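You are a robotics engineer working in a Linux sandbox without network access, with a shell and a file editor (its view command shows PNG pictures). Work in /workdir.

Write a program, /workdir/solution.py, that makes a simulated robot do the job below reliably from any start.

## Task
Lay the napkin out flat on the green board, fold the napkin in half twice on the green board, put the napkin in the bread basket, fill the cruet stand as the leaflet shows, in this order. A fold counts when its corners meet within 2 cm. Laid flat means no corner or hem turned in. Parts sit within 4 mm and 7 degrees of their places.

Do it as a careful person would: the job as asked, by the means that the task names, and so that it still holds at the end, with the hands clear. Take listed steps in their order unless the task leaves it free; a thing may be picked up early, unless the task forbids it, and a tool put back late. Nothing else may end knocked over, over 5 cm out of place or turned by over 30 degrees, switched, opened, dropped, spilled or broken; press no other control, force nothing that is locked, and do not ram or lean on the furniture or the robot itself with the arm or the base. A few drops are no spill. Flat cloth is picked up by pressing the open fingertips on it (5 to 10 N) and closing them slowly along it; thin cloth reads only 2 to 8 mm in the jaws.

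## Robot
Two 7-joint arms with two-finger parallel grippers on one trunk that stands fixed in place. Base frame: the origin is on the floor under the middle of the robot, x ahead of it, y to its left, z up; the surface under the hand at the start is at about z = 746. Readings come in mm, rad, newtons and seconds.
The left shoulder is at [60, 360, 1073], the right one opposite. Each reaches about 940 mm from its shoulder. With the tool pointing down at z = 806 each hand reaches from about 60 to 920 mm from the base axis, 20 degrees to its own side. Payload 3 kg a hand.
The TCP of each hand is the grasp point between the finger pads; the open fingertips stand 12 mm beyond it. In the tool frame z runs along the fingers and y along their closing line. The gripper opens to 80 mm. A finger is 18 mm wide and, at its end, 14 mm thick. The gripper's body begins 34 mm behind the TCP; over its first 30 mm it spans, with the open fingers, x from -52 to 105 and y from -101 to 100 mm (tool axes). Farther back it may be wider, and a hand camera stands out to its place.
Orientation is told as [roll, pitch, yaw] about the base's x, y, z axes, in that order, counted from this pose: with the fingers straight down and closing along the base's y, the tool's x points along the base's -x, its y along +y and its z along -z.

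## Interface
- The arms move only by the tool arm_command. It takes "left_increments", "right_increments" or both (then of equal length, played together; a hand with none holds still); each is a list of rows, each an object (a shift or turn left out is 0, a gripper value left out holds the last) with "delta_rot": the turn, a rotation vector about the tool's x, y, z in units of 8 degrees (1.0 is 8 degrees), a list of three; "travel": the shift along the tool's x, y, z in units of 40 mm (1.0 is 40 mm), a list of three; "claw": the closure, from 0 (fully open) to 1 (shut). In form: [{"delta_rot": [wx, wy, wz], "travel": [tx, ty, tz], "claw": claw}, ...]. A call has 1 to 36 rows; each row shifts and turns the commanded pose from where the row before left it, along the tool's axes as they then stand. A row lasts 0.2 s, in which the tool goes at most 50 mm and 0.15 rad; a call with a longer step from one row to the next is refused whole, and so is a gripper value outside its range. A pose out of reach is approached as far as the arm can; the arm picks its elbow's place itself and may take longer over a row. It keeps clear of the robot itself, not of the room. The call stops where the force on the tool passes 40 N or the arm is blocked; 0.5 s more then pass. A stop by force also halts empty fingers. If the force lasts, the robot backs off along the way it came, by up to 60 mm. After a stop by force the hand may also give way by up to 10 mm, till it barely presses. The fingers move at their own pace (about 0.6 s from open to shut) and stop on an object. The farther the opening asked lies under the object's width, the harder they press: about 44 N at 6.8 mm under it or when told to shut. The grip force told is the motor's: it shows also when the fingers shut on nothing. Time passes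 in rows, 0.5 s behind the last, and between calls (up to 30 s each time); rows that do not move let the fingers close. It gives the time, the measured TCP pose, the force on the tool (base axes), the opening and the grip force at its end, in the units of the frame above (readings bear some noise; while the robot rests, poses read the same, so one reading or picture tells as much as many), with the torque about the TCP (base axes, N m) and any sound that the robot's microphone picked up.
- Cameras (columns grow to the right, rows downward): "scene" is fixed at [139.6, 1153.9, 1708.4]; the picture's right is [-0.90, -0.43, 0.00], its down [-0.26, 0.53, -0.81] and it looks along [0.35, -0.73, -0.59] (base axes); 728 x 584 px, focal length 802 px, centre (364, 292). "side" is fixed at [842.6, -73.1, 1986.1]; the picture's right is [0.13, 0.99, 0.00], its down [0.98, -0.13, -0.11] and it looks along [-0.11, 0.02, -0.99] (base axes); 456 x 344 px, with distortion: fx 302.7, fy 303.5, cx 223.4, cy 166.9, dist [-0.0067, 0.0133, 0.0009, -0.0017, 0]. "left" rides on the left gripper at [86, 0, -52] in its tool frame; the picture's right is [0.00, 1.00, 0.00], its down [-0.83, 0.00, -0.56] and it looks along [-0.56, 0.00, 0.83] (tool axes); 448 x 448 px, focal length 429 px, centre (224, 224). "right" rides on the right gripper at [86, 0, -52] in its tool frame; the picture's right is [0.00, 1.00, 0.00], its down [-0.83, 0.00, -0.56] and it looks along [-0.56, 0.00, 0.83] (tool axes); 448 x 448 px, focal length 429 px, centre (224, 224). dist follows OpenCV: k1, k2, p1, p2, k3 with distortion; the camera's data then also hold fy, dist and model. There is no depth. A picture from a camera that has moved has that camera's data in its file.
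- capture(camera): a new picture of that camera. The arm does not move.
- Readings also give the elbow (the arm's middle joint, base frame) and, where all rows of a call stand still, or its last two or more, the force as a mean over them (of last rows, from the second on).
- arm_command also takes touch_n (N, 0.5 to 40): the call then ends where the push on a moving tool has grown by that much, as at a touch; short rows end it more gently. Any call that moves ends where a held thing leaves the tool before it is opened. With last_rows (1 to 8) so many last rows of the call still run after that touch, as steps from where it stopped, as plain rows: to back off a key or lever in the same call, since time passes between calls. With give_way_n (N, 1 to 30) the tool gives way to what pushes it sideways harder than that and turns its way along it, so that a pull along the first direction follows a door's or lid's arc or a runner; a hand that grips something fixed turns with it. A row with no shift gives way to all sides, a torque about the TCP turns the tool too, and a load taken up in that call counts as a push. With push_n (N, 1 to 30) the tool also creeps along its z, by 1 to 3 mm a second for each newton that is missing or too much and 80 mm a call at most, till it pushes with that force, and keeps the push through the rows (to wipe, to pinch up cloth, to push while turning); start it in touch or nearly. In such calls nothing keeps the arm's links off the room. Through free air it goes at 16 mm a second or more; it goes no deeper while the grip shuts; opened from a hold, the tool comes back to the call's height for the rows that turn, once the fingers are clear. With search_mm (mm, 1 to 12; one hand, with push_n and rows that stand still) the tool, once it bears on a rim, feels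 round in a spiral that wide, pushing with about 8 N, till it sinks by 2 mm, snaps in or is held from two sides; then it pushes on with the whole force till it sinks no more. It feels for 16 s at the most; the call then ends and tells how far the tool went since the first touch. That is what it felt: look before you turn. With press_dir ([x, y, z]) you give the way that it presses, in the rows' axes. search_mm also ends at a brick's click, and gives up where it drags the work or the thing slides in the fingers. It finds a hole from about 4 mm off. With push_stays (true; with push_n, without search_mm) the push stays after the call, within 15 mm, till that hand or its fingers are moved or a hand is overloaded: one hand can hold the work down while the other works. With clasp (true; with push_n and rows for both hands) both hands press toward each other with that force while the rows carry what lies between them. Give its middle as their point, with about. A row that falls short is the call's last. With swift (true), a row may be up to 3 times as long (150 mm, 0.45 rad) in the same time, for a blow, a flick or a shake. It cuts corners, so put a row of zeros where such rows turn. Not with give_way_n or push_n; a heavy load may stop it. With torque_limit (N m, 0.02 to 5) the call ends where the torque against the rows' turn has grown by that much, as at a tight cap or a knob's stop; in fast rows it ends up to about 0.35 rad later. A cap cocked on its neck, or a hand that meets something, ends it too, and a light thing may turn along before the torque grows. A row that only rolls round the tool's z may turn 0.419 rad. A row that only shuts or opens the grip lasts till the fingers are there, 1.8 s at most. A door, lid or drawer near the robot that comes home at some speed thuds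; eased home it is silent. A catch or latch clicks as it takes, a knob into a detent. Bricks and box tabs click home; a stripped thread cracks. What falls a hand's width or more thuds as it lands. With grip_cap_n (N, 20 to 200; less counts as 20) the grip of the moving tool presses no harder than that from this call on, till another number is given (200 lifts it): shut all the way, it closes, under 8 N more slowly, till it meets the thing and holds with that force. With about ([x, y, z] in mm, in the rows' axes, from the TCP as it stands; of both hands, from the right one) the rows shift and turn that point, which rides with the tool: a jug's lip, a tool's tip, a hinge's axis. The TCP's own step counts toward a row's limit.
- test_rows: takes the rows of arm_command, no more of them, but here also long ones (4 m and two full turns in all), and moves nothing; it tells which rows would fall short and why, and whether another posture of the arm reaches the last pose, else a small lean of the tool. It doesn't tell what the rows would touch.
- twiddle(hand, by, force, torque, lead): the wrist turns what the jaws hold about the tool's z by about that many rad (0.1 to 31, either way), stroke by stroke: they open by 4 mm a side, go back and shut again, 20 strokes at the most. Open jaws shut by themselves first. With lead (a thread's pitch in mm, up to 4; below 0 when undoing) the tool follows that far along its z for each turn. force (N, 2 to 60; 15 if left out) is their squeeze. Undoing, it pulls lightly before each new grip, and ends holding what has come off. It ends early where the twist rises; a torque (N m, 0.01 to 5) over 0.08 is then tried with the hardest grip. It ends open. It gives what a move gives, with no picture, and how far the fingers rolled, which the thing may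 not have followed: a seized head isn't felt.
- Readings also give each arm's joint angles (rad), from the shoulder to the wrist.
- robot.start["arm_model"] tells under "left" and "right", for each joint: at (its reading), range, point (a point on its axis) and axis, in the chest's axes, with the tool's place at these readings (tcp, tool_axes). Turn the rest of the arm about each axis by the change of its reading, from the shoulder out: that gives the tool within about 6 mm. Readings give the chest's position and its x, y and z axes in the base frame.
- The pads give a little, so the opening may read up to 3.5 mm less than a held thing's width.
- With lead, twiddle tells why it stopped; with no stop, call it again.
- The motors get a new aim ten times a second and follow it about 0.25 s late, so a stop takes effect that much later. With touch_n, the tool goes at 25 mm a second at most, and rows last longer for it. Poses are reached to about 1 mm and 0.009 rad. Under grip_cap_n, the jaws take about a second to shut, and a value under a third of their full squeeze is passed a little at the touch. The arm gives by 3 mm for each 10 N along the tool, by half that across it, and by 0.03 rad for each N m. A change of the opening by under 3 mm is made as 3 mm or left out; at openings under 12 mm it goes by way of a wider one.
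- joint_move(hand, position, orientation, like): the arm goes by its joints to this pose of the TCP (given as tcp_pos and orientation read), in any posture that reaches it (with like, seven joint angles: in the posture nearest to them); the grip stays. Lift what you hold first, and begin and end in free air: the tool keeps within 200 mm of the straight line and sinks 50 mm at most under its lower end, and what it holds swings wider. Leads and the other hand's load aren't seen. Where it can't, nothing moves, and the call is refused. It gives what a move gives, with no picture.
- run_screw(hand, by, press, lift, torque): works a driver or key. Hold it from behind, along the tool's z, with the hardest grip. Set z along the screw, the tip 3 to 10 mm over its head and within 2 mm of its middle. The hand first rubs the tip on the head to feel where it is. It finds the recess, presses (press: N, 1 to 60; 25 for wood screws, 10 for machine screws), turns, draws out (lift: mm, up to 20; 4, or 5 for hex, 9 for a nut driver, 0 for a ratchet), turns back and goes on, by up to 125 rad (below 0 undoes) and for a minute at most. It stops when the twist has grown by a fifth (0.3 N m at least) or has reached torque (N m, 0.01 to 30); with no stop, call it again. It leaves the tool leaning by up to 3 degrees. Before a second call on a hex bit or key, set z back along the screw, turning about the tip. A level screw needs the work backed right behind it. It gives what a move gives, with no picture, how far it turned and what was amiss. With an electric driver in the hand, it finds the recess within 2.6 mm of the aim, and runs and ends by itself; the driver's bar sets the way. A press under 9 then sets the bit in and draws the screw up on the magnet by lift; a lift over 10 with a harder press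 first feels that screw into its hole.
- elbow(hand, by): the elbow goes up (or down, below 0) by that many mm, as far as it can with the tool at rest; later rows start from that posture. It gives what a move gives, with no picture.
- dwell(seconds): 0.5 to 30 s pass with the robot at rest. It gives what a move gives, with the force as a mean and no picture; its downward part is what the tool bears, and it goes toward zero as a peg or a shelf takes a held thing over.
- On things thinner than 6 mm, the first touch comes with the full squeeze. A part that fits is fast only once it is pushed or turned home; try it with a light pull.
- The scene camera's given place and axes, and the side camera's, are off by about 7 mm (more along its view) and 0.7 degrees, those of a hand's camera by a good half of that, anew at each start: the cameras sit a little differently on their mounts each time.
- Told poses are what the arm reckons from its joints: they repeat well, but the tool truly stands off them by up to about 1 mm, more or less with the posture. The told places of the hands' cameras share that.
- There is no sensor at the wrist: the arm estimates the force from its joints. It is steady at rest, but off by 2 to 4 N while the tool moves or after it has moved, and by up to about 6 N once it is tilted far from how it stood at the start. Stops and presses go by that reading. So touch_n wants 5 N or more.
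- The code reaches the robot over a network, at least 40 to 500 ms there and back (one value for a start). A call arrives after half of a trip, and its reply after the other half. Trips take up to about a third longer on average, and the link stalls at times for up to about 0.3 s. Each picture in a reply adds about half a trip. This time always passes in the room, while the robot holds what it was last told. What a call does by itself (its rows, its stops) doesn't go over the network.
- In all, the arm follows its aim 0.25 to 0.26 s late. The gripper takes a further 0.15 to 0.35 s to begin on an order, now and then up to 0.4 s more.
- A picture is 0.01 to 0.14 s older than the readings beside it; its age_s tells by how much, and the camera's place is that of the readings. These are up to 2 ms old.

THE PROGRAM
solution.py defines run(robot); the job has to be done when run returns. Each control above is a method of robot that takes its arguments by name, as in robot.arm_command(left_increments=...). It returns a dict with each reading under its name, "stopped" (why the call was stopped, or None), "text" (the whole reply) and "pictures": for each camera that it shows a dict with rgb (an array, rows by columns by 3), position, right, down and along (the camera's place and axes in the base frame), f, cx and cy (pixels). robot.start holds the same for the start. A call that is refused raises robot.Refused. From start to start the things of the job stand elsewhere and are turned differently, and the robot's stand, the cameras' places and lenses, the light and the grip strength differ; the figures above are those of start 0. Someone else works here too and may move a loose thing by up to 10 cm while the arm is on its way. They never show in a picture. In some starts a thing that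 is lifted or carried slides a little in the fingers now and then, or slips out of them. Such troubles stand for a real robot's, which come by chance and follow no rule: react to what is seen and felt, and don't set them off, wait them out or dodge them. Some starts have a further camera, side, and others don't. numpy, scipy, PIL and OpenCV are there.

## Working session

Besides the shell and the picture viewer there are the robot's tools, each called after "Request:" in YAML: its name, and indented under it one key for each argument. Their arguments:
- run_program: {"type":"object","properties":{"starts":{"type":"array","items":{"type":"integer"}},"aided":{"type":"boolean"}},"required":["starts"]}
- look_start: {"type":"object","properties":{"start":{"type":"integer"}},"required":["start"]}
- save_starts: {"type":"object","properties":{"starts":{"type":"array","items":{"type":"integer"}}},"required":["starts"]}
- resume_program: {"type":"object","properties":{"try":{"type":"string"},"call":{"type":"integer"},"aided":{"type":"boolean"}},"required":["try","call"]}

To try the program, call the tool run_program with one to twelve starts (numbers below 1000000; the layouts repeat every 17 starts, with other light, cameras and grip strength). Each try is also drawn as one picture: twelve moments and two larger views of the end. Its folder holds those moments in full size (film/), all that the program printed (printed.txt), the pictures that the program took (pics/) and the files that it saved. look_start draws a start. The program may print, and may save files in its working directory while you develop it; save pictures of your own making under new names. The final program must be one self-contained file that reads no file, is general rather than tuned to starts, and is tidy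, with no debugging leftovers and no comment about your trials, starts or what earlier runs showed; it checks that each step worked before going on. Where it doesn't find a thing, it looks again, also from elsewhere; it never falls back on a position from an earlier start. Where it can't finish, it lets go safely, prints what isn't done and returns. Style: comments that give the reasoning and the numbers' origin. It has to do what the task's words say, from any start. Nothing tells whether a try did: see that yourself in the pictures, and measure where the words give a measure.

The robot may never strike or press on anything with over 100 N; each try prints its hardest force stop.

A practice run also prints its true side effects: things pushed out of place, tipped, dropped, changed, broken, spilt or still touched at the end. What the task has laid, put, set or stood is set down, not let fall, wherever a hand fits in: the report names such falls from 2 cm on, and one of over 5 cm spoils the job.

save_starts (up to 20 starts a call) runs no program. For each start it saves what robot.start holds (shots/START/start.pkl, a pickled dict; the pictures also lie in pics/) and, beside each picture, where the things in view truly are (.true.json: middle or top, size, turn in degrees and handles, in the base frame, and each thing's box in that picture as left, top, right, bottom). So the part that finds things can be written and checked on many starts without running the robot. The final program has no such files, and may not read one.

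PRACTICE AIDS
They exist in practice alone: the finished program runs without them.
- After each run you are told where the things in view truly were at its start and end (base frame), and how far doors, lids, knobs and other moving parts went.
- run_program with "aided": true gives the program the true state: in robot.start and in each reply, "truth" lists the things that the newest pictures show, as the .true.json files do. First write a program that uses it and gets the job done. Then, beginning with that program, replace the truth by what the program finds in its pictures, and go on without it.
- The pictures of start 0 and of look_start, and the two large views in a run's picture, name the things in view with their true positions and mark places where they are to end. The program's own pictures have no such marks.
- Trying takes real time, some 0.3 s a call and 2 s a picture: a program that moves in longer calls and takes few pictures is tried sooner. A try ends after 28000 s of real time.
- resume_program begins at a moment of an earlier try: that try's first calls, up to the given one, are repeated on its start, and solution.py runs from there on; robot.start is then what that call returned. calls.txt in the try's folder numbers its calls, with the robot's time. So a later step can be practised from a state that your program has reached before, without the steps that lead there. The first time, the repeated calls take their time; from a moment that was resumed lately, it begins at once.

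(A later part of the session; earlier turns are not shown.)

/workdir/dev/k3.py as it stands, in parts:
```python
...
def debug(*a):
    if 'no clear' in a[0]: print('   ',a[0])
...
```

```bash
cd /workdir && grep -v "true\|opened\|stroked" runs/108_start123/debug.txt | cut -c1-260 | sed -n '1,110p'
```

```text
MOUNTS {left:[2.56 -3.5 -4.4 0.14 -0.06 0.09] right:[-3.5 -0.67 -2.66 0.14 0.01 0.20]} [546 -59] 0.09
basket [846 -407] -0.82 [123 124]
edge -246 [-0.70 0.00 -0.50] stopped in row 8 (right hand): the force on the tool changed by as much as was asked; the commanded pose now lies on the row's line, as far along as the tool got
  snap 1 #45 0.31 [[542 -359 741] [592 -427 747] [527 -515 741] [419 -317 741]] 794
t 104 area 0.29 
hem None 0 0
pinch [401 -423 754 -27.1 0.00 0.00] [21.9] 2.20
catch True hang 357 yaw 50 -90 -21 [600 -43 990] 53
  width 1.60
lay 290 -1 {left:[668 33 774 -90 -20.0 -0.03] right:[501 -257 774 90 -20.0 -0.03]}
  snap 2 #89 0.55 [[410 40 747] [652 63 747] [369 -108 747] [420 -292 741]] 775
t 195 area 0.55 
hem [253 [640 55] [443 41]] 0 0
slide [484 -80] [521 -89] 86 [[580 -11.3] [506 -221]]
  snap 3 #99 0.56 [[398 -150 747] [398 96 747] [542 -206 747] [727 -183 747]] 770
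t 220 area 0.57 
hem [255 [409 73] [401 -122]] 0 0.75
slide [405 -24.3] [283 -67] 2.44 [[477 27.2] [552 -153]]
scoop None [1.60 1.90] [-13.1 5.1] [[0.02 2.48 -2.41 0.22] [0.41 2.78 -1.99 0.44]]
lay 192 -1 {left:[668 16.9 774 -92 -20.0 -0.03] right:[668 -175 774 89 -20.0 -0.03]}
  snap 4 #119 0.72 [[681 -203 747] [696 21.0 747] [421 70 747] [350 -215 749]] 787
t 272 area 0.73 
hem [334 [381 -215] [652 -208]] -1 1.75
slide [521 -76] [521 -89] -91 [[439 -21.9] [604 -183]]
unwind right [414 -89 1204 180 34 -0.13] [1.19 -0.64 -0.32 2.44 -0.77 1.03 -1.94] [0.00 0.20 -0.20 -0.09 -0.00 0.20]
  snap 5 #133 0.68 [[405 -252 747] [626 -238 747] [664 36 747] [337 3.0 748]] 783
t 307 area 0.69 
hem [268 [347 -22.9] [398 -223]] -1 2.50
slide [372 -123] [283 -73] -14.2 [[392 -10.9] [537 -189]]
scoop None [1.90 1.90] [0.00 16.7] [[-0.00 2.54 -1.66 0.29] [-0.64 2.79 -1.42 0.28]]
lay 203 -1 {left:[668 22.6 774 -90 -20.0 -0.03] right:[668 -181 774 88 -20.0 -0.03]}
unwind right [360 -500 1090 0.00 0.00 0.00] [-0.44 -0.71 0.00 2.67 -0.00 1.18 -0.43] [0.30 0.30 0.20 0.11 -0.11 -0.29]
  snap 6 #157 0.78 [[666 -218 747] [352 -154 759] [351 83 747] [684 56 747]] 771
t 369 area 0.80 
hem [335 [654 64] [383 81]] -1 3.5
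slide [519 -67] [521 -89] 94 [[607 -33] [436 -171]]
unwind right [409 -92 1203 180 35 0.10] [1.20 -0.66 -0.32 2.46 -0.79 1.04 -1.93] [-0.40 0.10 0.20 0.17 0.23 -0.10]
  snap 7 #170 0.83 [[712 33 747] [618 -254 751] [373 -254 747] [392 77 747]] 771
t 403 area 0.85 [[295 335 279 319] [[1.04 7.2 4.4 0.02] 19.1]]
hem None -1 4.2
pinch [541 -235 760 91 0.00 0.00] [22.0] 2.20
catch True hang 335 yaw -40 -90 -27 [556 -28.1 1006] 65
  width 1.90
lay 265 -1 {left:[668 33 774 -90 -20.0 -0.03] right:[516 -232 774 90 -20.0 -0.03]}
  snap 8 #214 0.47 [[700 36 749] [542 -128 756] [601 -211 750] [432 31 747]] 780
t 488 area 0.48 
hem [290 [674 40] [448 37]] 0 0
slide [561 -101] [521 -89] 89 None
slide [561 -101] [521 -89] 30 [[494 -81]]
  snap 9 #222 0.47 [[582 97 747] [522 -122 756] [610 -170 749] [347 -37 747]] 779
t 506 area 0.48 
hem [280 [556 87] [367 -18.4]] 0 0.75
slide [526 -89] [521 -89] 61 [[568 11.6] [474 -164]]
  snap 10 #232 0.47 [[393 53 747] [553 -107 755] [640 -61 750] [384 -209 747]] 779
t 530 area 0.49 
hem [283 [390 22.9] [382 -196]] 0 1.50
slide [386 -87] [283 -79] 2.18 [[462 0.95] [477 -200]]
scoop None [1.90 1.90] [0.00 19.3] [[-0.41 2.52 -1.65 0.14] [0.38 2.80 -1.56 0.60]]
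lay 216 -1 {left:[668 28.9 774 -90 -20.0 -0.03] right:[668 -187 774 88 -20.0 -0.03]}
  snap 11 #253 0.84 [[674 62 747] [344 26.0 747] [418 -250 747] [649 -192 747]] 780
t 582 area 0.86 [[341 276 311 328] [[2.95 8.3 20.7 41] 19.5]]
hem [335 [645 63] [375 31]] -1 2.50
slide [524 -106] [521 -89] 83 [[557 23.0] [486 -183]]
  snap 12 #263 0.86 [[383 86 747] [360 -242 747] [594 -282 751] [642 19.0 747]] 772
t 608 area 0.87 [[345 331 262 329] [[45 5.5 0.73 17.1] 19.2]]
hem [331 [378 57] [362 -209]] -1 3.2
slide [370 -76] [283 -103] 3.5 [[472 33] [458 -196]]
scoop None [1.90 1.60] [0.00 20.0] [[-0.93 2.58 -1.23 -0.16] [0.30 2.87 -1.74 0.57]]
lay 263 1 {left:[378 32 774 -90 20.0 0.03] right:[379 -231 774 87 11.7 -3.3]}
unwind left [360 500 1090 0.00 0.00 0.00] [-0.43 -0.71 -0.00 2.67 0.00 1.18 -0.44] [-0.10 0.30 0.00 -0.00 0.11 -0.11]
  snap 13 #286 0.97 [[370 64 747] [368 -264 747] [697 -278 747] [683 51 747]] 763
t 667 area 0.99 [[334 328 334 328] [[11.0 1.84 1.23 7.1] 3.0]]
smooth [693 58] 2 40
  snap 14 #295 0.98 [[370 64 747] [368 -264 747] [697 -278 747] [703 54 747]] 754
t 690 area 1.00 [[337 329 333 330] [[4.4 2.13 2.08 6.5] 2.36]]
hem [-69 -68] [-177 -40] 0.10 shown [-69 -68]
slide [537 -102] [450 -100] 0.10 [[464 16.3] [464 -214]]
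  snap 15 #303 0.98 [[290 66 729] [286 -264 731] [611 -275 747] [617 56 747]] 754
hem [16.9 16.7] [-262 -39] -0.04 shown [16.7 8.7]
scoop None [11.8 1.90] [0.00 20.0] [[-0.02 2.53 -1.68 0.29] [-0.18 2.84 -1.62 0.46]]
  snap 16 #316 0.99 [[290 63 725] [286 -266 736] [609 -271 747] [610 60 747]] 754
hem [24.5 18.5] [-267 -40] -1.05 shown [19.8 8.6]
slide [447 -100] [483 -100] -1.05 [[492 19.3] [496 -211]]
  snap 17 #325 0.98 [[317 66 741] [316 -264 741] [636 -277 747] [648 56 747]] 758
hem [-15.3 -10.5] [-233 -38] 0.83 shown [-17.8 -16.5]
slide [481 -101] [450 -97] 0.83 [[410 15.2] [407 -215]]
  snap 18 #333 0.98 [[291 66 727] [291 -263 740] [617 -268 747] [617 63 747]] 755
hem [17.2 11.1] [-260 -38] -1.04 shown [16.1 9.0]
slide [454 -98] [450 -100] -1.04 [[379 18.9] [384 -210]]
  snap 19 #341 0.98 [[294 66 725] [286 -262 733] [613 -271 747] [615 61 747]] 753
hem [19.0 15.0] [-263 -39] -0.68 shown [15.2 8.7]
scoop None [12.1 1.90] [0.00 20.0] [[-0.20 2.53 -1.64 0.23] [-0.23 2.85 -1.64 0.45]]
  snap 20 #354 0.97 [[291 64 725] [286 -263 736] [611 -268 747] [608 64 747]] 754
hem [25.8 16.2] [-267 -39] -1.66 shown [20.2 7.0]
slide [449 -98] [536 -79] 88 [[537 -26.5] [473 -211]]
  snap 21 #363 0.95 [[341 -206 747] [671 -253 747] [717 67 747] [387 97 747]] 764
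t 851 area 0.97 [[340 312 332 330] [[7.9 2.68 2.90 4.0] 4.0]]
hem [337 [687 72] [415 98]] 0 0
slide [532 -71] [521 -89] 96 [[596 -30] [426 -185]]
unwind right [415 -90 1205 180 34 -0.00] [1.19 -0.64 -0.33 2.44 -0.77 1.03 -1.94] [0.17 0.28 -0.48 -0.14 0.02 0.12]
  snap 22 #376 0.96 [[666 -272 747] [704 55 747] [406 108 748] [337 -215 746]] 763
t 887 area 0.98 [[320 326 346 330] [[2.34 11.9 9.3 6.9] 3.8]]
hem [333 [371 -225] [638 -270]] 0 0.75
slide [529 -81] [521 -89] -80 [[440 -9.4] [588 -185]]
  snap 23 #387 0.96 [[367 -265 747] [699 -228 747] [675 84 747] [344 57 747]] 759
t 915 area 0.98 [[336 328 339 320] [[5.1 5.7 6.2 2.61] 3.5]]
hem [325 [344 25.9] [363 -233]] 0 1.50
slide [353 -104] [283 -100] -4.1 [[440 17.9] [457 -211]]
scoop None [1.90 1.90] [0.00 20.0] [[0.12 2.54 -1.69 0.33] [-0.90 2.85 -1.57 0.21]]
  !! 400 row 3 (right hand): the arm was blocked (arm near the robot's body) [] sw [2 -7]
```

```bash
cd /workdir && cat dev/show.sh; dev/show.sh 108_start123 6 300 2>&1 | tail -2; ls view | head -30; grep -v "true\|opened\|stroked" runs/108_start123/debug.txt | cut -c1-260 | sed -n '110,125p'
```

```text
#!/bin/bash
# dev/show.sh run cols size [glob]
cd /workdir; python3 - "$@" <<'P'
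import sys,glob,cv2; sys.path.insert(0,'dev'); from tile import tile
run,cols,size,*g=sys.argv[1:]; fs=[f for d in sorted(glob.glob(f'runs/{run}*')) for p in (g or ['n*.png']) for f in sorted(glob.glob(d+'/'+p))]
cv2.imwrite('view/a.png',tile([cv2.imread(f) for f in fs],int(cols),int(size),[f.split('start')[1][:-4] for f in fs]))
P
a.png
b.png
l20.png
l40.png
l42.png
l47.png
left.png
right.png
scenes0.png
scenes1.png
side.png
  !! 400 row 3 (right hand): the arm was blocked (arm near the robot's body) [] sw [2 -7]
play stopped in row 3 (right hand): the arm was blocked (arm near set() {left:[302 29.5 786 -90 20.6 -0.05] right:[303 -226 789 87 19.7 -19.9]}
  snap 24 #408 0.65 [[498 -260 759] [621 -253 747] [620 72 747] [502 56 763]] 763
t 959 area 0.67 
hem [345 [404 45] [402 -236]] 1 2.50
slide [403 -95] [283 -110] 0.50 [[499 19.5] [497 -211]]
scoop None [2.20 2.20] [0.00 20.0] [[-0.54 2.52 -1.61 0.09] [-0.01 2.88 -1.76 0.50]]
lay 278 -1 {left:[668 33 774 -90 -20.0 -0.03] right:[669 -245 774 87 -20.0 -0.03]}
  snap 25 #430 0.69 [[604 -248 747] [463 -260 749] [462 63 747] [615 42 747]] 764
t 1013 area 0.71 
hem [326 [463 33] [466 -230]] -1 3.5
slide [465 -99] [283 -101] -0.57 [[558 17.8] [561 -212]]
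scoop None [1.90 1.90] [0.00 20.0] [[-0.44 2.52 -1.62 0.13] [-0.32 2.85 -1.68 0.43]]
lay 260 1 {left:[378 32 774 -90 20.0 0.03] right:[379 -228 774 87 11.7 -3.4]}
unwind left [359 501 1088 0.11 -0.11 -0.40] [-0.43 -0.70 -0.01 2.67 0.00 1.19 -0.43] [0.10 -0.10 0.30 0.23 -0.17 0.11]
unwind right [360 -500 1090 0.00 0.00 0.00] [-0.43 -0.71 -0.00 2.67 -0.01 1.18 -0.43] [0.10 0.10 0.50 0.00 0.00 -0.17]
```

View /workdir/view/a.png

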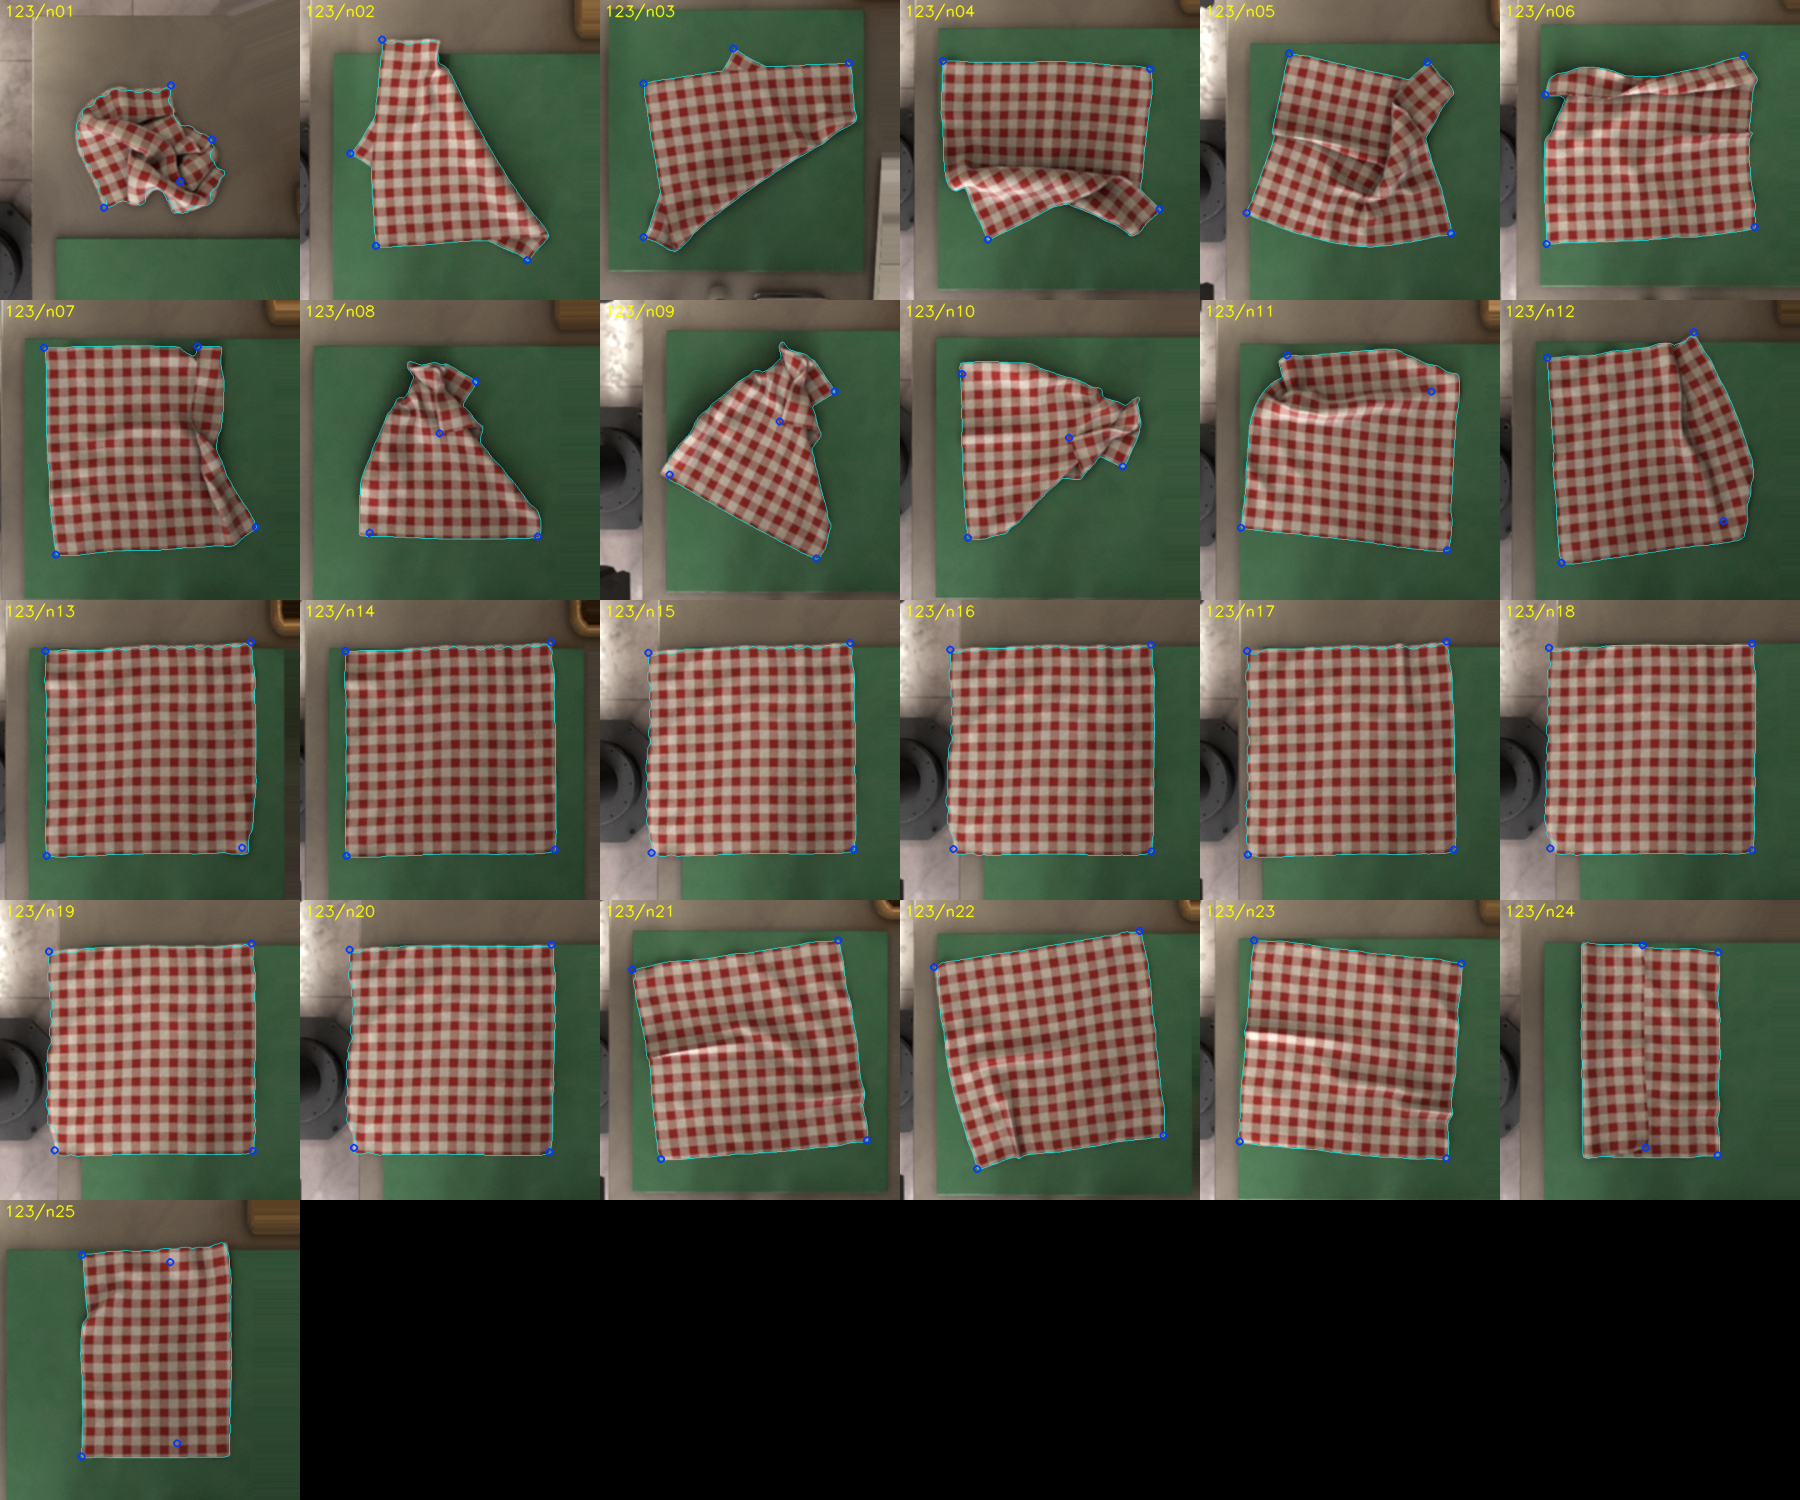

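```bash
cd /workdir && cat > dev/sc1.py <<'E'
import glob,re,sys,numpy as np
num=lambda s:[float(x) for x in re.findall(r'-?\d+\.?\d*',s)]
for d in sorted(glob.glob('runs/10[3-9]_*')+glob.glob('runs/11*_*')):
    try: L=open(d+'/debug.txt').read().split('\n')
    except: continue
    for i,l in enumerate(L):
        if l.startswith('scoop') and i>1 and L[i-1].startswith('hem') and 'shown' in L[i-1]:
            h=num(L[i-1]); sn=num(L[i-2]) if 'snap' in L[i-2] else None
            m=re.match(r'scoop (.*?) \[([-\d. ]+)\] \[([-\d. ]+)\]',l); w=num(m[2])
            if sn and sn[2]>0.8:
                c=np.array(sn[3:15]).reshape(4,3); near=c[np.argsort(c[:,0])[:2]]; near=near[np.argsort(-near[:,1])]
                ok=m[1]=='None' and all(0.5<x<2.85 for x in w)
                print(d[5:],'OK ' if ok else 'BAD','over',h[:2],'shown',h[5:7],'z',near[:,2],'x',near[0,0],'w',w,'aside',m[3],m[1][:30] if m[1]!='None' else '')
E
python dev/sc1.py
```

```text
103_start102 OK  over [17.9, 16.7] shown [13.5, 11.7] z [733. 741.] x 385.0 w [1.6, 1.6] aside 0.00 0.00 
103_start103 OK  over [20.4, 14.9] shown [16.3, 15.9] z [731. 734.] x 337.0 w [2.0, 1.8] aside 0.00 4.8 
103_start103 OK  over [21.8, 16.6] shown [6.1, 11.1] z [743. 722.] x 338.0 w [1.8, 2.2] aside 0.00 4.6 
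103_start103 OK  over [17.3, 14.8] shown [9.4, 2.92] z [740. 724.] x 334.0 w [2.2, 2.0] aside 0.00 4.9 
103_start104 OK  over [18.4, 18.1] shown [11.0, 10.9] z [734. 731.] x 382.0 w [2.2, 2.5] aside 0.00 9.7 
103_start104 OK  over [14.3, 16.2] shown [11.3, 9.1] z [737. 723.] x 389.0 w [1.7, 2.0] aside 6.0 9.1 
103_start105 OK  over [16.4, 17.8] shown [11.7, 12.4] z [728. 732.] x 392.0 w [1.7, 1.7] aside 4.9 0.00 
103_start105 OK  over [16.2, 17.4] shown [13.9, 14.1] z [739. 743.] x 386.0 w [1.7, 1.7] aside 5.3 0.00 
103_start106 OK  over [20.5, 16.7] shown [10.2, 5.3] z [734. 730.] x 287.0 w [1.9, 2.5] aside 0.00 20.0 
103_start106 OK  over [17.7, 17.6] shown [13.6, 7.2] z [738. 732.] x 281.0 w [1.9, 1.9] aside 0.00 20.0 
103_start107 OK  over [20.4, 15.4] shown [10.0, 12.8] z [742. 736.] x 338.0 w [1.8, 1.8] aside 0.00 10.2 
103_start107 OK  over [17.0, 16.8] shown [12.2, 12.0] z [737. 739.] x 334.0 w [1.8, 1.8] aside 0.00 9.7 
103_start108 OK  over [15.4, 18.6] shown [7.0, 10.3] z [738. 731.] x 385.0 w [1.7, 1.7] aside 0.00 9.3 
103_start108 OK  over [17.2, 17.2] shown [16.2, 6.6] z [736. 737.] x 384.0 w [2.0, 1.7] aside 0.00 9.6 
103_start110 OK  over [17.4, 15.1] shown [4.1, 13.1] z [727. 737.] x 440.0 w [2.2, 1.9] aside 0.00 9.8 
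103_start110 OK  over [17.6, 15.5] shown [15.3, 11.2] z [732. 739.] x 434.0 w [1.9, 1.6] aside 0.00 9.8 
103_start111 OK  over [16.1, 18.6] shown [14.7, 11.4] z [736. 745.] x 283.0 w [1.7, 1.7] aside 5.4 4.8 
103_start112 OK  over [18.8, 15.5] shown [11.3, 11.3] z [738. 737.] x 231.0 w [1.7, 1.7] aside 0.22 20.0 
103_start113 OK  over [17.1, 15.9] shown [7.3, 9.6] z [730. 737.] x 339.0 w [1.8, 1.8] aside 0.00 0.00 
106_start103 OK  over [16.9, 17.1] shown [13.1, 14.1] z [735. 727.] x 334.0 w [2.0, 1.8] aside 0.00 4.8 
106_start104 OK  over [18.6, 13.4] shown [10.1, 9.8] z [732. 727.] x 385.0 w [2.2, 2.0] aside 0.00 9.3 
106_start108 OK  over [14.6, 15.8] shown [10.7, 9.3] z [734. 735.] x 384.0 w [1.7, 1.7] aside 0.00 9.5 
106_start110 OK  over [17.8, 15.8] shown [14.3, 11.6] z [736. 733.] x 433.0 w [1.9, 1.9] aside 0.00 9.7 
106_start110 OK  over [19.5, 13.7] shown [8.6, 7.4] z [727. 727.] x 440.0 w [2.2, 1.9] aside 0.00 9.6 
107_start100 OK  over [14.3, 17.2] shown [12.3, 13.4] z [740. 737.] x 339.0 w [2.5, 1.7] aside 0.00 4.2 
107_start102 OK  over [16.9, 17.7] shown [15.1, 13.0] z [743. 738.] x 385.0 w [1.6, 1.6] aside 0.00 0.00 
107_start104 OK  over [17.3, 18.1] shown [9.3, 8.0] z [738. 740.] x 381.0 w [2.0, 1.7] aside 0.00 9.5 
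107_start105 OK  over [17.8, 16.3] shown [12.0, 9.1] z [734. 735.] x 382.0 w [1.7, 1.7] aside 4.9 0.00 
107_start107 OK  over [15.5, 16.9] shown [14.6, 14.1] z [737. 741.] x 337.0 w [1.8, 1.8] aside 0.00 9.7 
107_start110 OK  over [16.8, 13.3] shown [11.4, 10.4] z [731. 731.] x 437.0 w [1.9, 1.9] aside 0.00 9.4 
107_start111 OK  over [18.0, 15.1] shown [15.1, 12.5] z [739. 741.] x 287.0 w [1.7, 1.7] aside 4.9 3.9 
107_start112 OK  over [19.9, 13.7] shown [9.6, 6.5] z [730. 741.] x 236.0 w [2.1, 1.7] aside 0.79 20.0 
107_start98 OK  over [17.9, 17.7] shown [10.6, 8.7] z [740. 726.] x 335.0 w [1.7, 1.7] aside 5.4 0.00 
108_start114 OK  over [17.5, 16.6] shown [14.7, 12.6] z [735. 734.] x 284.0 w [1.7, 1.7] aside 5.4 4.5 
108_start116 OK  over [15.4, 18.2] shown [14.3, 16.1] z [740. 733.] x 338.0 w [1.7, 1.7] aside 0.00 0.00 
108_start116 OK  over [17.6, 16.8] shown [11.8, 14.3] z [734. 739.] x 338.0 w [1.7, 1.7] aside 0.00 0.00 
108_start117 OK  over [17.1, 16.3] shown [12.2, 12.2] z [737. 730.] x 334.0 w [2.2, 1.7] aside 0.00 4.7 
108_start118 OK  over [15.5, 18.4] shown [16.1, 12.1] z [742. 739.] x 385.0 w [2.0, 1.6] aside 4.9 0.00 
108_start119 OK  over [16.0, 13.5] shown [9.6, 10.0] z [735. 740.] x 383.0 w [2.0, 2.2] aside 0.00 0.00 
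108_start120 OK  over [17.2, 15.6] shown [17.1, 16.5] z [740. 739.] x 340.0 w [1.7, 1.9] aside 0.00 4.8 
108_start121 OK  over [16.7, 14.5] shown [9.0, 8.7] z [750. 731.] x 386.0 w [1.8, 2.7] aside 0.00 9.7 
108_start122 OK  over [17.8, 17.0] shown [9.1, 9.5] z [736. 729.] x 384.0 w [1.8, 1.6] aside 5.1 0.00 
108_start123 BAD over [16.9, 16.7] shown [16.7, 8.7] z [729. 731.] x 290.0 w [11.8, 1.9] aside 0.00 20.0 
108_start123 BAD over [19.0, 15.0] shown [15.2, 8.7] z [725. 733.] x 294.0 w [12.1, 1.9] aside 0.00 20.0 
108_start124 OK  over [16.7, 15.9] shown [17.1, 12.8] z [748. 739.] x 336.0 w [1.6, 1.8] aside 0.00 10.5 
```

```bash
cd /workdir && grep -v "true\|opened\|stroked" runs/108_start115/debug.txt | cut -c1-220 | sed -n '1,80p'; dev/show.sh 108_start115 5 300
```

```text
MOUNTS {left:[1.88 1.21 4.1 -0.32 0.06 0.19] right:[-0.08 -3.6 -4.3 -0.31 -0.09 0.00]} [594 90] 0.10
basket [823 -303] 12.9 [123 122]
edge -244 [-1.80 -0.40 1.10] stopped in row 10 (right hand): the force on the tool changed by as much as was asked; the commanded pose now lies on the row's line, as far along as the tool got
  snap 1 #44 0.36 [[583 -183 741] [628 -329 741] [531 -365 741] [430 -168 741]] 800
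t 116 area 0.35 
hem None 0 0
pinch [459 -315 754 62 0.00 0.00] [20.5] 2.70
catch True hang 323 yaw 90 -90 6 [572 56 998] 88
  width 2.10
lay 259 -1 {left:[716 183 774 -90 -20.0 -0.04] right:[567 -77 774 90 -20.0 -0.04]}
  snap 2 #88 0.34 [[740 195 761] [714 185 756] [511 -44 747] [490 -14.0 751]] 783
t 216 area 0.35 
hem None 0 0
pinch [593 49 760 -48 0.00 0.00] [21.3] 2.20
catch True hang 254 yaw 80 -90 -3 [533 62 1006] 68
  width 2.20
catch True hang 318 yaw 0.00 90 -9 [605 -11.7 1006] 72
  width 2.20
catch True hang 313 yaw 100 -90 3 [533 57 992] 71
  width 2.20
catch True hang 322 yaw -140 90 0 [531 -87 980] 41
  width 1.80
catch False hang 421 yaw -40 -90 -15 [593 25.0 1012] 101
  width 2.20
lay 309 -1 {left:[716 183 774 -90 -20.0 -0.04] right:[717 -126 774 90 -20.0 -0.04]}
  snap 3 #250 0.62 [[598 156 750] [607 206 747] [450 60 749] [717 -139 753]] 779
t 555 area 0.64 
hem [336 [473 38] [691 -127]] 0 0
slide [673 71] [569 60] -53 [[601 154] [624 -48]]
  snap 4 #258 0.62 [[589 172 749] [634 198 748] [421 224 748] [434 -103 752]] 779
t 580 area 0.63 
hem [331 [420 193] [426 -75]] 0 0.75
slide [423 59] [332 -0.16] -1.18 [[515 176] [501 -24.3]]
scoop None [1.80 0.00] [0.00 0.00] [[-0.11 2.59 -2.17 0.22] [-0.81 2.87 -0.29 -0.44]]
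  snap 5 #277 0.62 [[502 108 748] [549 134 748] [335 165 737] [359 -170 741]] 777
t 625 area 0.62 
hem [307 [334 125] [342 -112]] 1 1.75
slide [482 1.78] [542 1.89] 0 [[545 15.2]]
  snap 6 #286 0.62 [[560 109 749] [606 135 747] [392 164 747] [417 -169 741]] 772
t 647 area 0.62 
hem [310 [393 132] [399 -114]] 1 2.25
slide [396 9.0] [332 -0.16] -1.30 [[488 126] [483 -87]]
scoop None [2.10 0.00] [0.00 0.00] [[-0.20 2.57 -2.13 0.19] [-0.92 2.82 -0.54 -0.42]]
  snap 7 #304 0.62 [[495 97 749] [541 124 748] [328 148 732] [364 -182 741]] 772
t 691 area 0.62 
hem [279 [332 110] [340 -97]] -1 3.2
slide [478 -9.7] [538 -9.6] 0 [[542 5.2]]
  snap 8 #314 0.63 [[555 97 749] [599 125 748] [383 145 747] [421 -185 741]] 771
t 714 area 0.63 
hem [308 [386 109] [403 -129]] -1 3.8
slide [394 -9.9] [332 -0.16] -4.0 [[481 111] [478 -103]]
scoop None [1.80 0.00] [0.00 0.00] [[-0.38 2.53 -2.18 0.12] [-0.76 2.84 -0.22 -0.39]]
  snap 9 #333 0.63 [[500 94 749] [547 119 748] [334 150 734] [359 -183 741]] 771
t 758 area 0.62 
hem None -1 4.8
pinch [444 -31 760 90 0.00 0.00] [72] 2.60
catch True hang 285 yaw 90 -90 0 [530 -17.0 1018] 40
  width 1.80
unwind right [360 -500 1090 0.00 0.00 0.00] [-0.43 -0.71 0.00 2.67 -0.00 1.18 -0.43] [0.20 0.20 -0.10 -0.23 0.11 -0.17]
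catch False hang 421 yaw 40 70 -3 [508 -31 1062] 84
  width 2.20
lay 260 -1 {left:[716 183 774 -90 -20.0 -0.04] right:[716 -78 774 90 -20.0 -0.04]}
unwind left [362 500 1091 0.00 0.11 0.11] [-0.44 -0.71 0.00 2.67 0.00 1.18 -0.43] [-0.50 0.10 -0.10 0.11 0.00 -0.23]
  snap 10 #410 0.42 [[632 -64 747] [783 169 791] [634 -59 767] [622 -163 742]] 791
  snap 11 #412 0.42 [[632 -64 747] [783 169 791] [634 -59 767] [622 -163 742]] 791
t 932 area 0.43 
hem None 0 0
pinch [708 -90 760 117 0.00 0.00] [21.5] 0.00
play None {'right'} {right:[711 -90 806 116 -0.57 -0.28]}
  snap 12 #420 0.44 [[626 -66 747] [798 163 747] [629 -64 764] [606 -167 743]] 775
t 954 area 0.44 
hem None 0 0
pinch [680 -96 760 117 0.00 0.00] [22.3] 1.90
catch True hang 322 yaw 200 -90 9 [505 17.2 998] 39
  width 1.80
lay 256 -1 {left:[716 183 774 -90 -20.0 -0.04] right:[568 -74 774 90 -20.0 -0.04]}
GIVEUP Late()
lying? toothpick holder 0.74
lying? salt shaker 0.00
lying? pepper shaker 0.00
```

View /workdir/view/a.png

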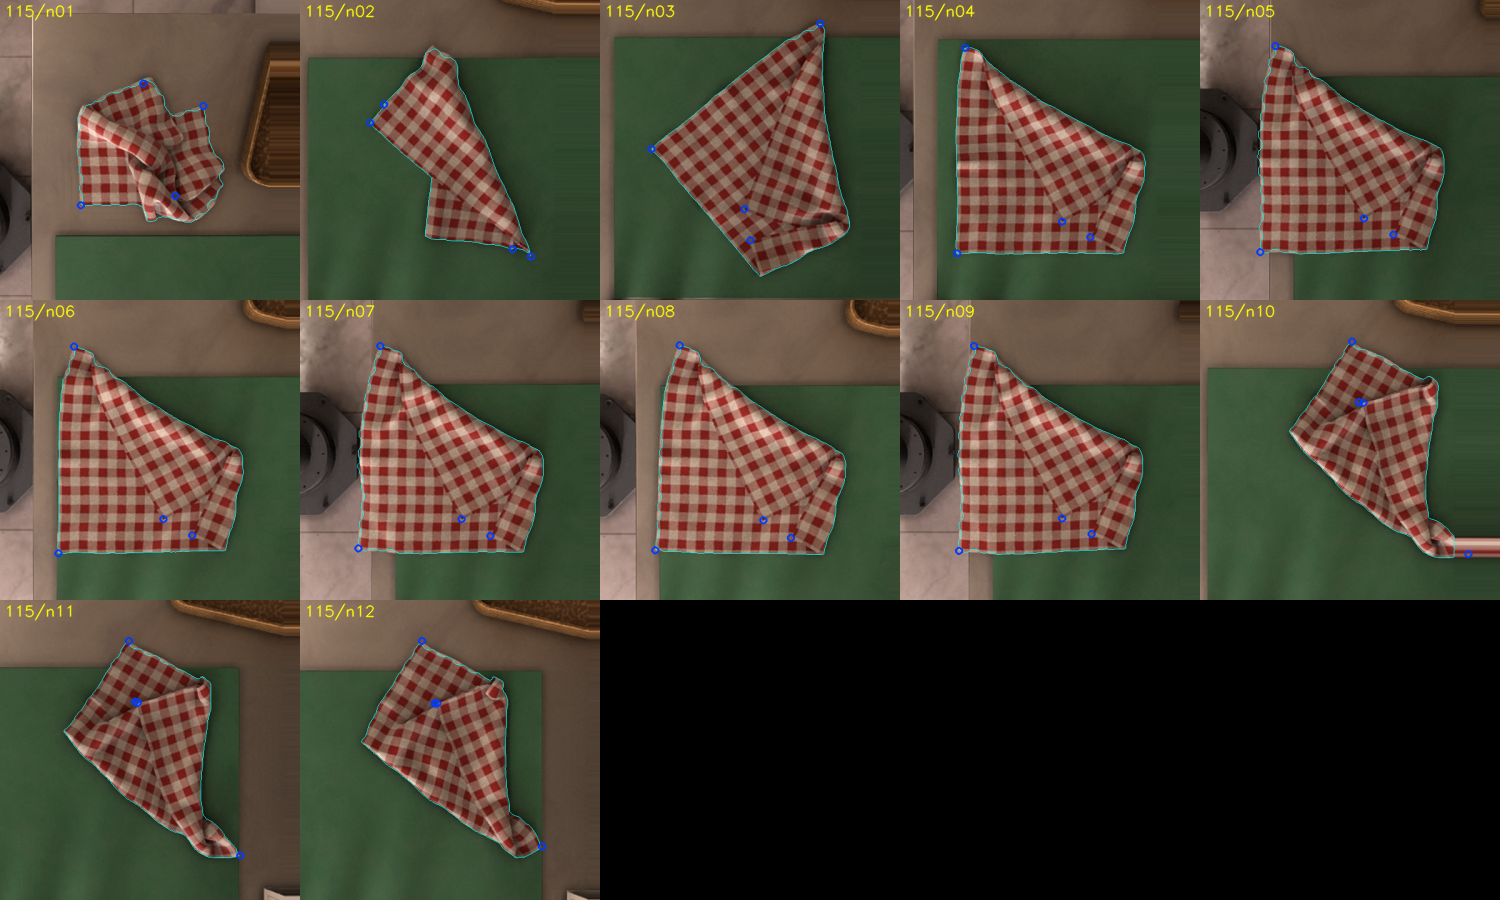

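```bash
cd /workdir && grep -v "^   true" runs/108_start116/debug.txt | cut -c1-220 | sed -n '20,48p'; echo; grep -v "^   true" runs/108_start121/debug.txt | cut -c1-260 | grep -n -A12 "^moved" | head -30; grep -n -B2 -A3 '!!' runs/108_start121/debug.txt | grep -v "  true" | cut -c1-260; python dev/k9.py 108
```

```text
lay 265 1 {left:[425 132 774 -90 20.0 -0.01] right:[425 -134 774 90 20.0 -0.01]}
unwind left [359 498 1090 0.52 0.11 0.12] [-0.44 -0.72 0.00 2.68 0.00 1.18 -0.43] [0.00 -0.10 0.20 -0.11 0.06 -0.11]
unwind right [461 -3.0 1205 180 34 0.36] [1.03 -0.31 -0.17 2.20 -0.63 0.92 -1.99] [0.00 -0.10 -0.30 0.00 0.00 0.00]
  snap 4 #122 0.97 [[417 166 747] [417 -163 747] [753 -169 747] [733 146 768]] 768
t 317 area 0.98 [[332 328 333 327] [[11.2 0.65 0.10 3.3] 3.9]]
smooth [739 150] 3 23.1
  snap 5 #131 0.97 [[417 166 747] [417 -163 747] [753 -169 747] [743 157 761]] 761
t 335 area 0.99 [[332 327 333 328] [[0.58 0.29 0.40 3.0] 3.8]]
hem [-63 -67] [-178 -40] -0.61 shown [-63 -67]
slide [582 -1.86] [498 -0.49] -0.61 [[509 115] [511 -115]]
  snap 6 #139 0.98 [[338 170 740] [334 -159 733] [668 -170 747] [664 155 761]] 761
hem [15.4 18.2] [-260 -37] 0.49 shown [14.3 16.1]
scoop None [1.70 1.70] [0.00 0.00] [[0.00 2.59 -2.13 0.24] [-0.62 2.85 0.06 -0.38]]
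moved {left:[0.00 -3.0] right:[1.00 -1.00]} {left:14.7 right:16.9} {left:[667 158] right:[665 -169]}
  true [[506 167 897] [490 -162 904] [670 -170 747] [662 155 761]]
  opened [[666 164 748] [668 -167 748] [672 -171 747] [665 158 747]]
  snap 7 #161 0.52 [[666 164 748] [668 -167 748] [672 -171 747] [665 158 747]] 758
folded? [0.79 -2.72] [2.19 3.4] [3.8 2.04 1.86 0.50] 2.30 0.24
beyond [0.00 2.52]
hem [-314 -148] [-11.7 125] 89 shown [-314 -148]
slide [584 -0.70] [494 -1.44] 89 [[583 81] [586 -126]]
  snap 8 #171 0.50 [[337 87 741] [663 78 748] [667 82 747] [342 85 740]] 758
hem [16.4 17.4] [-260 -36] 0.32 shown [18.3 22.0]
scoop None [2.40 2.40] [-4.0 -4.0] [[0.72 2.64 -2.25 0.90] [0.43 2.61 -2.17 0.79]]
moved {left:[-2.00 0.00] right:[-3.5 1.00]} {left:15.5 right:16.3} {left:[665 80] right:[663 -86]}
  true [[493 79 909] [660 76 748] [665 81 747] [496 79 897]]
  opened [[670 77 748] [663 79 748] [666 83 747] [655 79 750]]
  stroked [[670 77 748] [663 79 748] [666 83 747] [655 79 750]]
  snap 9 #195 0.27 [[670 77 748] [663 79 748] [666 83 747] [655 79 750]] 769

73:moved {left:[-2.00 -6.0] right:[-4.0 3.0]} {left:15.4 right:13.7} {left:[720 67] right:[719 -264]}
74-  true [[715 61 747] [547 64 906] [537 -260 909] [708 -263 750]]
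75-  opened [[719 62 747] [721 64 748] [723 -267 759] [719 -266 747]]
76-  snap 11 #462 0.50 [[719 62 747] [721 64 748] [723 -267 759] [719 -266 747]] 773
77-folded? [-11.9 -0.08] [8.1 2.99] [2.44 2.44 8.5 2.32] 2.97 0.48
78-  snap 12 #465 0.50 [[719 62 747] [721 64 748] [723 -267 759] [719 -266 747]] 773
79-t 933 area 0.49 
80-hem None 0 0
81-pinch [636 -192 760 90 0.00 0.00] [74] 1.90
82-catch True hang 341 yaw 0.00 -90 3 [546 -1.21 1006] 48
83-  width 1.80
84-catch False hang 421 yaw -190 110 21 [572 -29.5 1066] 67
85-  width 2.20
31-catch True hang 219 yaw 150 -90 0 [563 74 1018] 67
32-  width 13.0
33:  !! 123 row 14 (left hand): the held thing left the tool [] sw [2 -2]
34-play stopped in row 14 (left hand): the held thing left the tool; set() {left:[550 0.90 1328 -90 0.00 -82] right:[550 -156 1216 150 -0.20 0.12]}
35-play None {'left'} {left:[550 -0.00 1325 -150 0.04 0.16]}
36-scan no way
--
200-hover toothpick holder 0.60 [-0.37 0.48] [-44 -4.3 4.2]
201-grip None 31 [-0.32 0.30 -0.50 0.28 0.05 0.07]
202:  !! 613 row 5 (left hand): the held thing left the tool [] sw [-1 9]
203-carry stopped in row 5 (left hand): the held thing left the tool; the commanded pose is now the measured one 18.2 [669 438 852 -75 -1.57 3.3]
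204-lying? toothpick holder 1.33
205-lying? salt shaker 0.24
--
209-unwind left [360 500 1090 0.00 0.00 0.00] [-0.43 -0.71 -0.01 2.67 -0.00 1.18 -0.43] [0.50 0.20 -0.60 0.00 -0.11 -0.11]
210-grip None 31 [-0.37 -0.42 -0.70 -0.25 0.07 -0.18]
211:  !! 640 row 14 (left hand): the held thing left the tool [] sw [25 9]
212-carry stopped in row 14 (left hand): the held thing left the tool; the commanded pose is now the measured one 0.00 [593 165 849 -88 34 -3.1]
213-unwind left [360 500 1090 0.00 0.00 0.00] [-0.43 -0.71 -0.00 2.67 0.00 1.18 -0.43] [-0.10 -0.30 0.20 0.11 0.23 0.00]
214-lying? toothpick holder 1.12
--
227-hover salt shaker 0.59 [0.10 0.00] [-98 -0.00 -0.00]
228-grip None 32 [-0.07 -0.33 0.00 0.20 0.02 0.11]
229:  !! 695 row 3 (left hand): the held thing left the tool [] sw [2 9]
230-carry stopped in row 3 (left hand): the held thing left the tool; the commanded pose is now the measured one 0.00 [676 189 846 -98 0.02 0.11]
231-lying? salt shaker 0.00
232-lying? pepper shaker 0.00
108_114 L1 w 1.70 1.70 mv 1.00 -1.00 true [1 0] e [ 2 -1  5  5] err 7 | [-1.62 1.25] [6.9 -0.12] [0.91 1.85 2.33 3.1] 1.15 0.16
108_114 L2 w 2.50 2.50 mv -2.00 -5.0 true [-3 -3] e [ 7  1 -2  6] err 7 | [7.5 -0.42] [2.28 0.53] [0.89 3.2 1.79 2.22] 1.74 0.21
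108_116 L1 w 1.70 1.70 mv 0.00 1.00 true [-2  2] e [ 1  6 -4  4] err 6 | [0.79 -2.72] [2.19 3.4] [3.8 2.04 1.86 0.50] 2.30 0.24
108_116 L2 w 2.40 2.40 mv -2.00 -3.5 true [-2 -3] e [ 4 -6 -8  0] err 15 | [7.5 0.44] [3.3 1.20] [7.5 1.80 3.0 0.29] 1.56 1.25
108_116 L1 w 1.70 1.70 mv 3.0 0.00 true [-1  0] e [-4 -1 -3  5] err 6 | [-1.34 -0.58] [1.61 -4.4] [1.80 2.55 4.1 1.02] 1.73 0.17
108_117 L1 w 2.20 1.70 mv -7.0 -1.00 true [-7 -1] e [ 6 -2  1 -7] err 8 | [-1.97 0.93] [2.89 0.61] [2.82 0.93 4.5 1.00] 1.91 0.12
108_117 L2 w 2.50 2.20 mv -2.00 -1.00 true [-4 -3] e [-3  0  0 -3] err 9 | [0.12 -2.08] [2.75 1.56] [0.68 1.94 1.83 2.03] 1.04 0.15
108_118 L1 w 2.00 1.60 mv 0.00 2.00 true [0 0] e [-6 -4  4 -2] err 7 | [-4.7 3.4] [3.7 2.15] [0.97 0.08 4.3 2.00] 1.71 0.19
108_118 L2 w 2.70 2.30 mv -1.00 3.0 true [-2 -2] e [ 6 -4 10 -5] err 12 | [1.64 4.4] [-2.16 2.97] [6.6 0.77 3.6 1.69] 0.86 0.14
108_119 L1 w 2.00 2.20 mv -7.0 -10.0 true [-7 -9] e [ 8  2  2 -2] err 8 | [2.15 -1.42] [6.4 -0.99] [1.18 2.64 4.1 0.34] 2.52 0.13
108_119 L2 w 2.60 2.20 mv -3.0 0.00 true [-5 -5] e [4 1 0 0] err 8 | [0.11 -0.84] [3.8 2.51] [1.17 2.61 2.30 4.5] 0.90 0.14
108_120 L1 w 1.70 1.90 mv 1.00 1.00 true [ 0 -1] e [-4 -4  1  3] err 7 | [-0.50 -0.68] [5.5 -1.35] [1.51 0.73 3.8 0.77] 1.07 0.22
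108_120 L2 w 2.40 2.40 mv 1.00 -3.0 true [-1 -2] e [-3 -1  3 -6] err 7 | [3.3 -1.63] [4.9 0.81] [3.1 2.43 1.94 1.77] 1.71 0.26
108_121 L1 w 1.80 2.70 mv -2.00 -4.0 true [-2 -9] e [ 2  2  4 -1] err 13 | [-11.9 -0.08] [8.1 2.99] [2.44 2.44 8.5 2.32] 2.97 0.48
108_122 L1 w 1.80 1.60 mv 0.00 1.00 true [0 0] e [ 0 -2 -2  0] err 2 | [-1.82 1.42] [1.19 3.2] [3.9 1.57 2.31 2.78] 1.66 0.13
108_122 L2 w 2.50 2.30 mv -2.00 2.00 true [-3 -3] e [-3 -5  1 -3] err 7 | [4.2 0.30] [4.2 -0.30] [4.9 2.18 2.82 1.79] 1.33 0.15
108_124 L1 w 1.60 1.80 mv -2.00 1.00 true [0 0] e [-1 -2  4  3] err 5 | [-0.02 -0.01] [2.02 5.3] [3.2 1.42 2.34 2.91] 1.53 0.16
108_124 L2 w 2.60 2.60 mv -2.00 -1.50 true [-3 -2] e [2 0 4 1] err 9 | [4.8 1.30] [3.3 1.14] [3.0 3.2 1.97 0.78] 0.80 0.14
```

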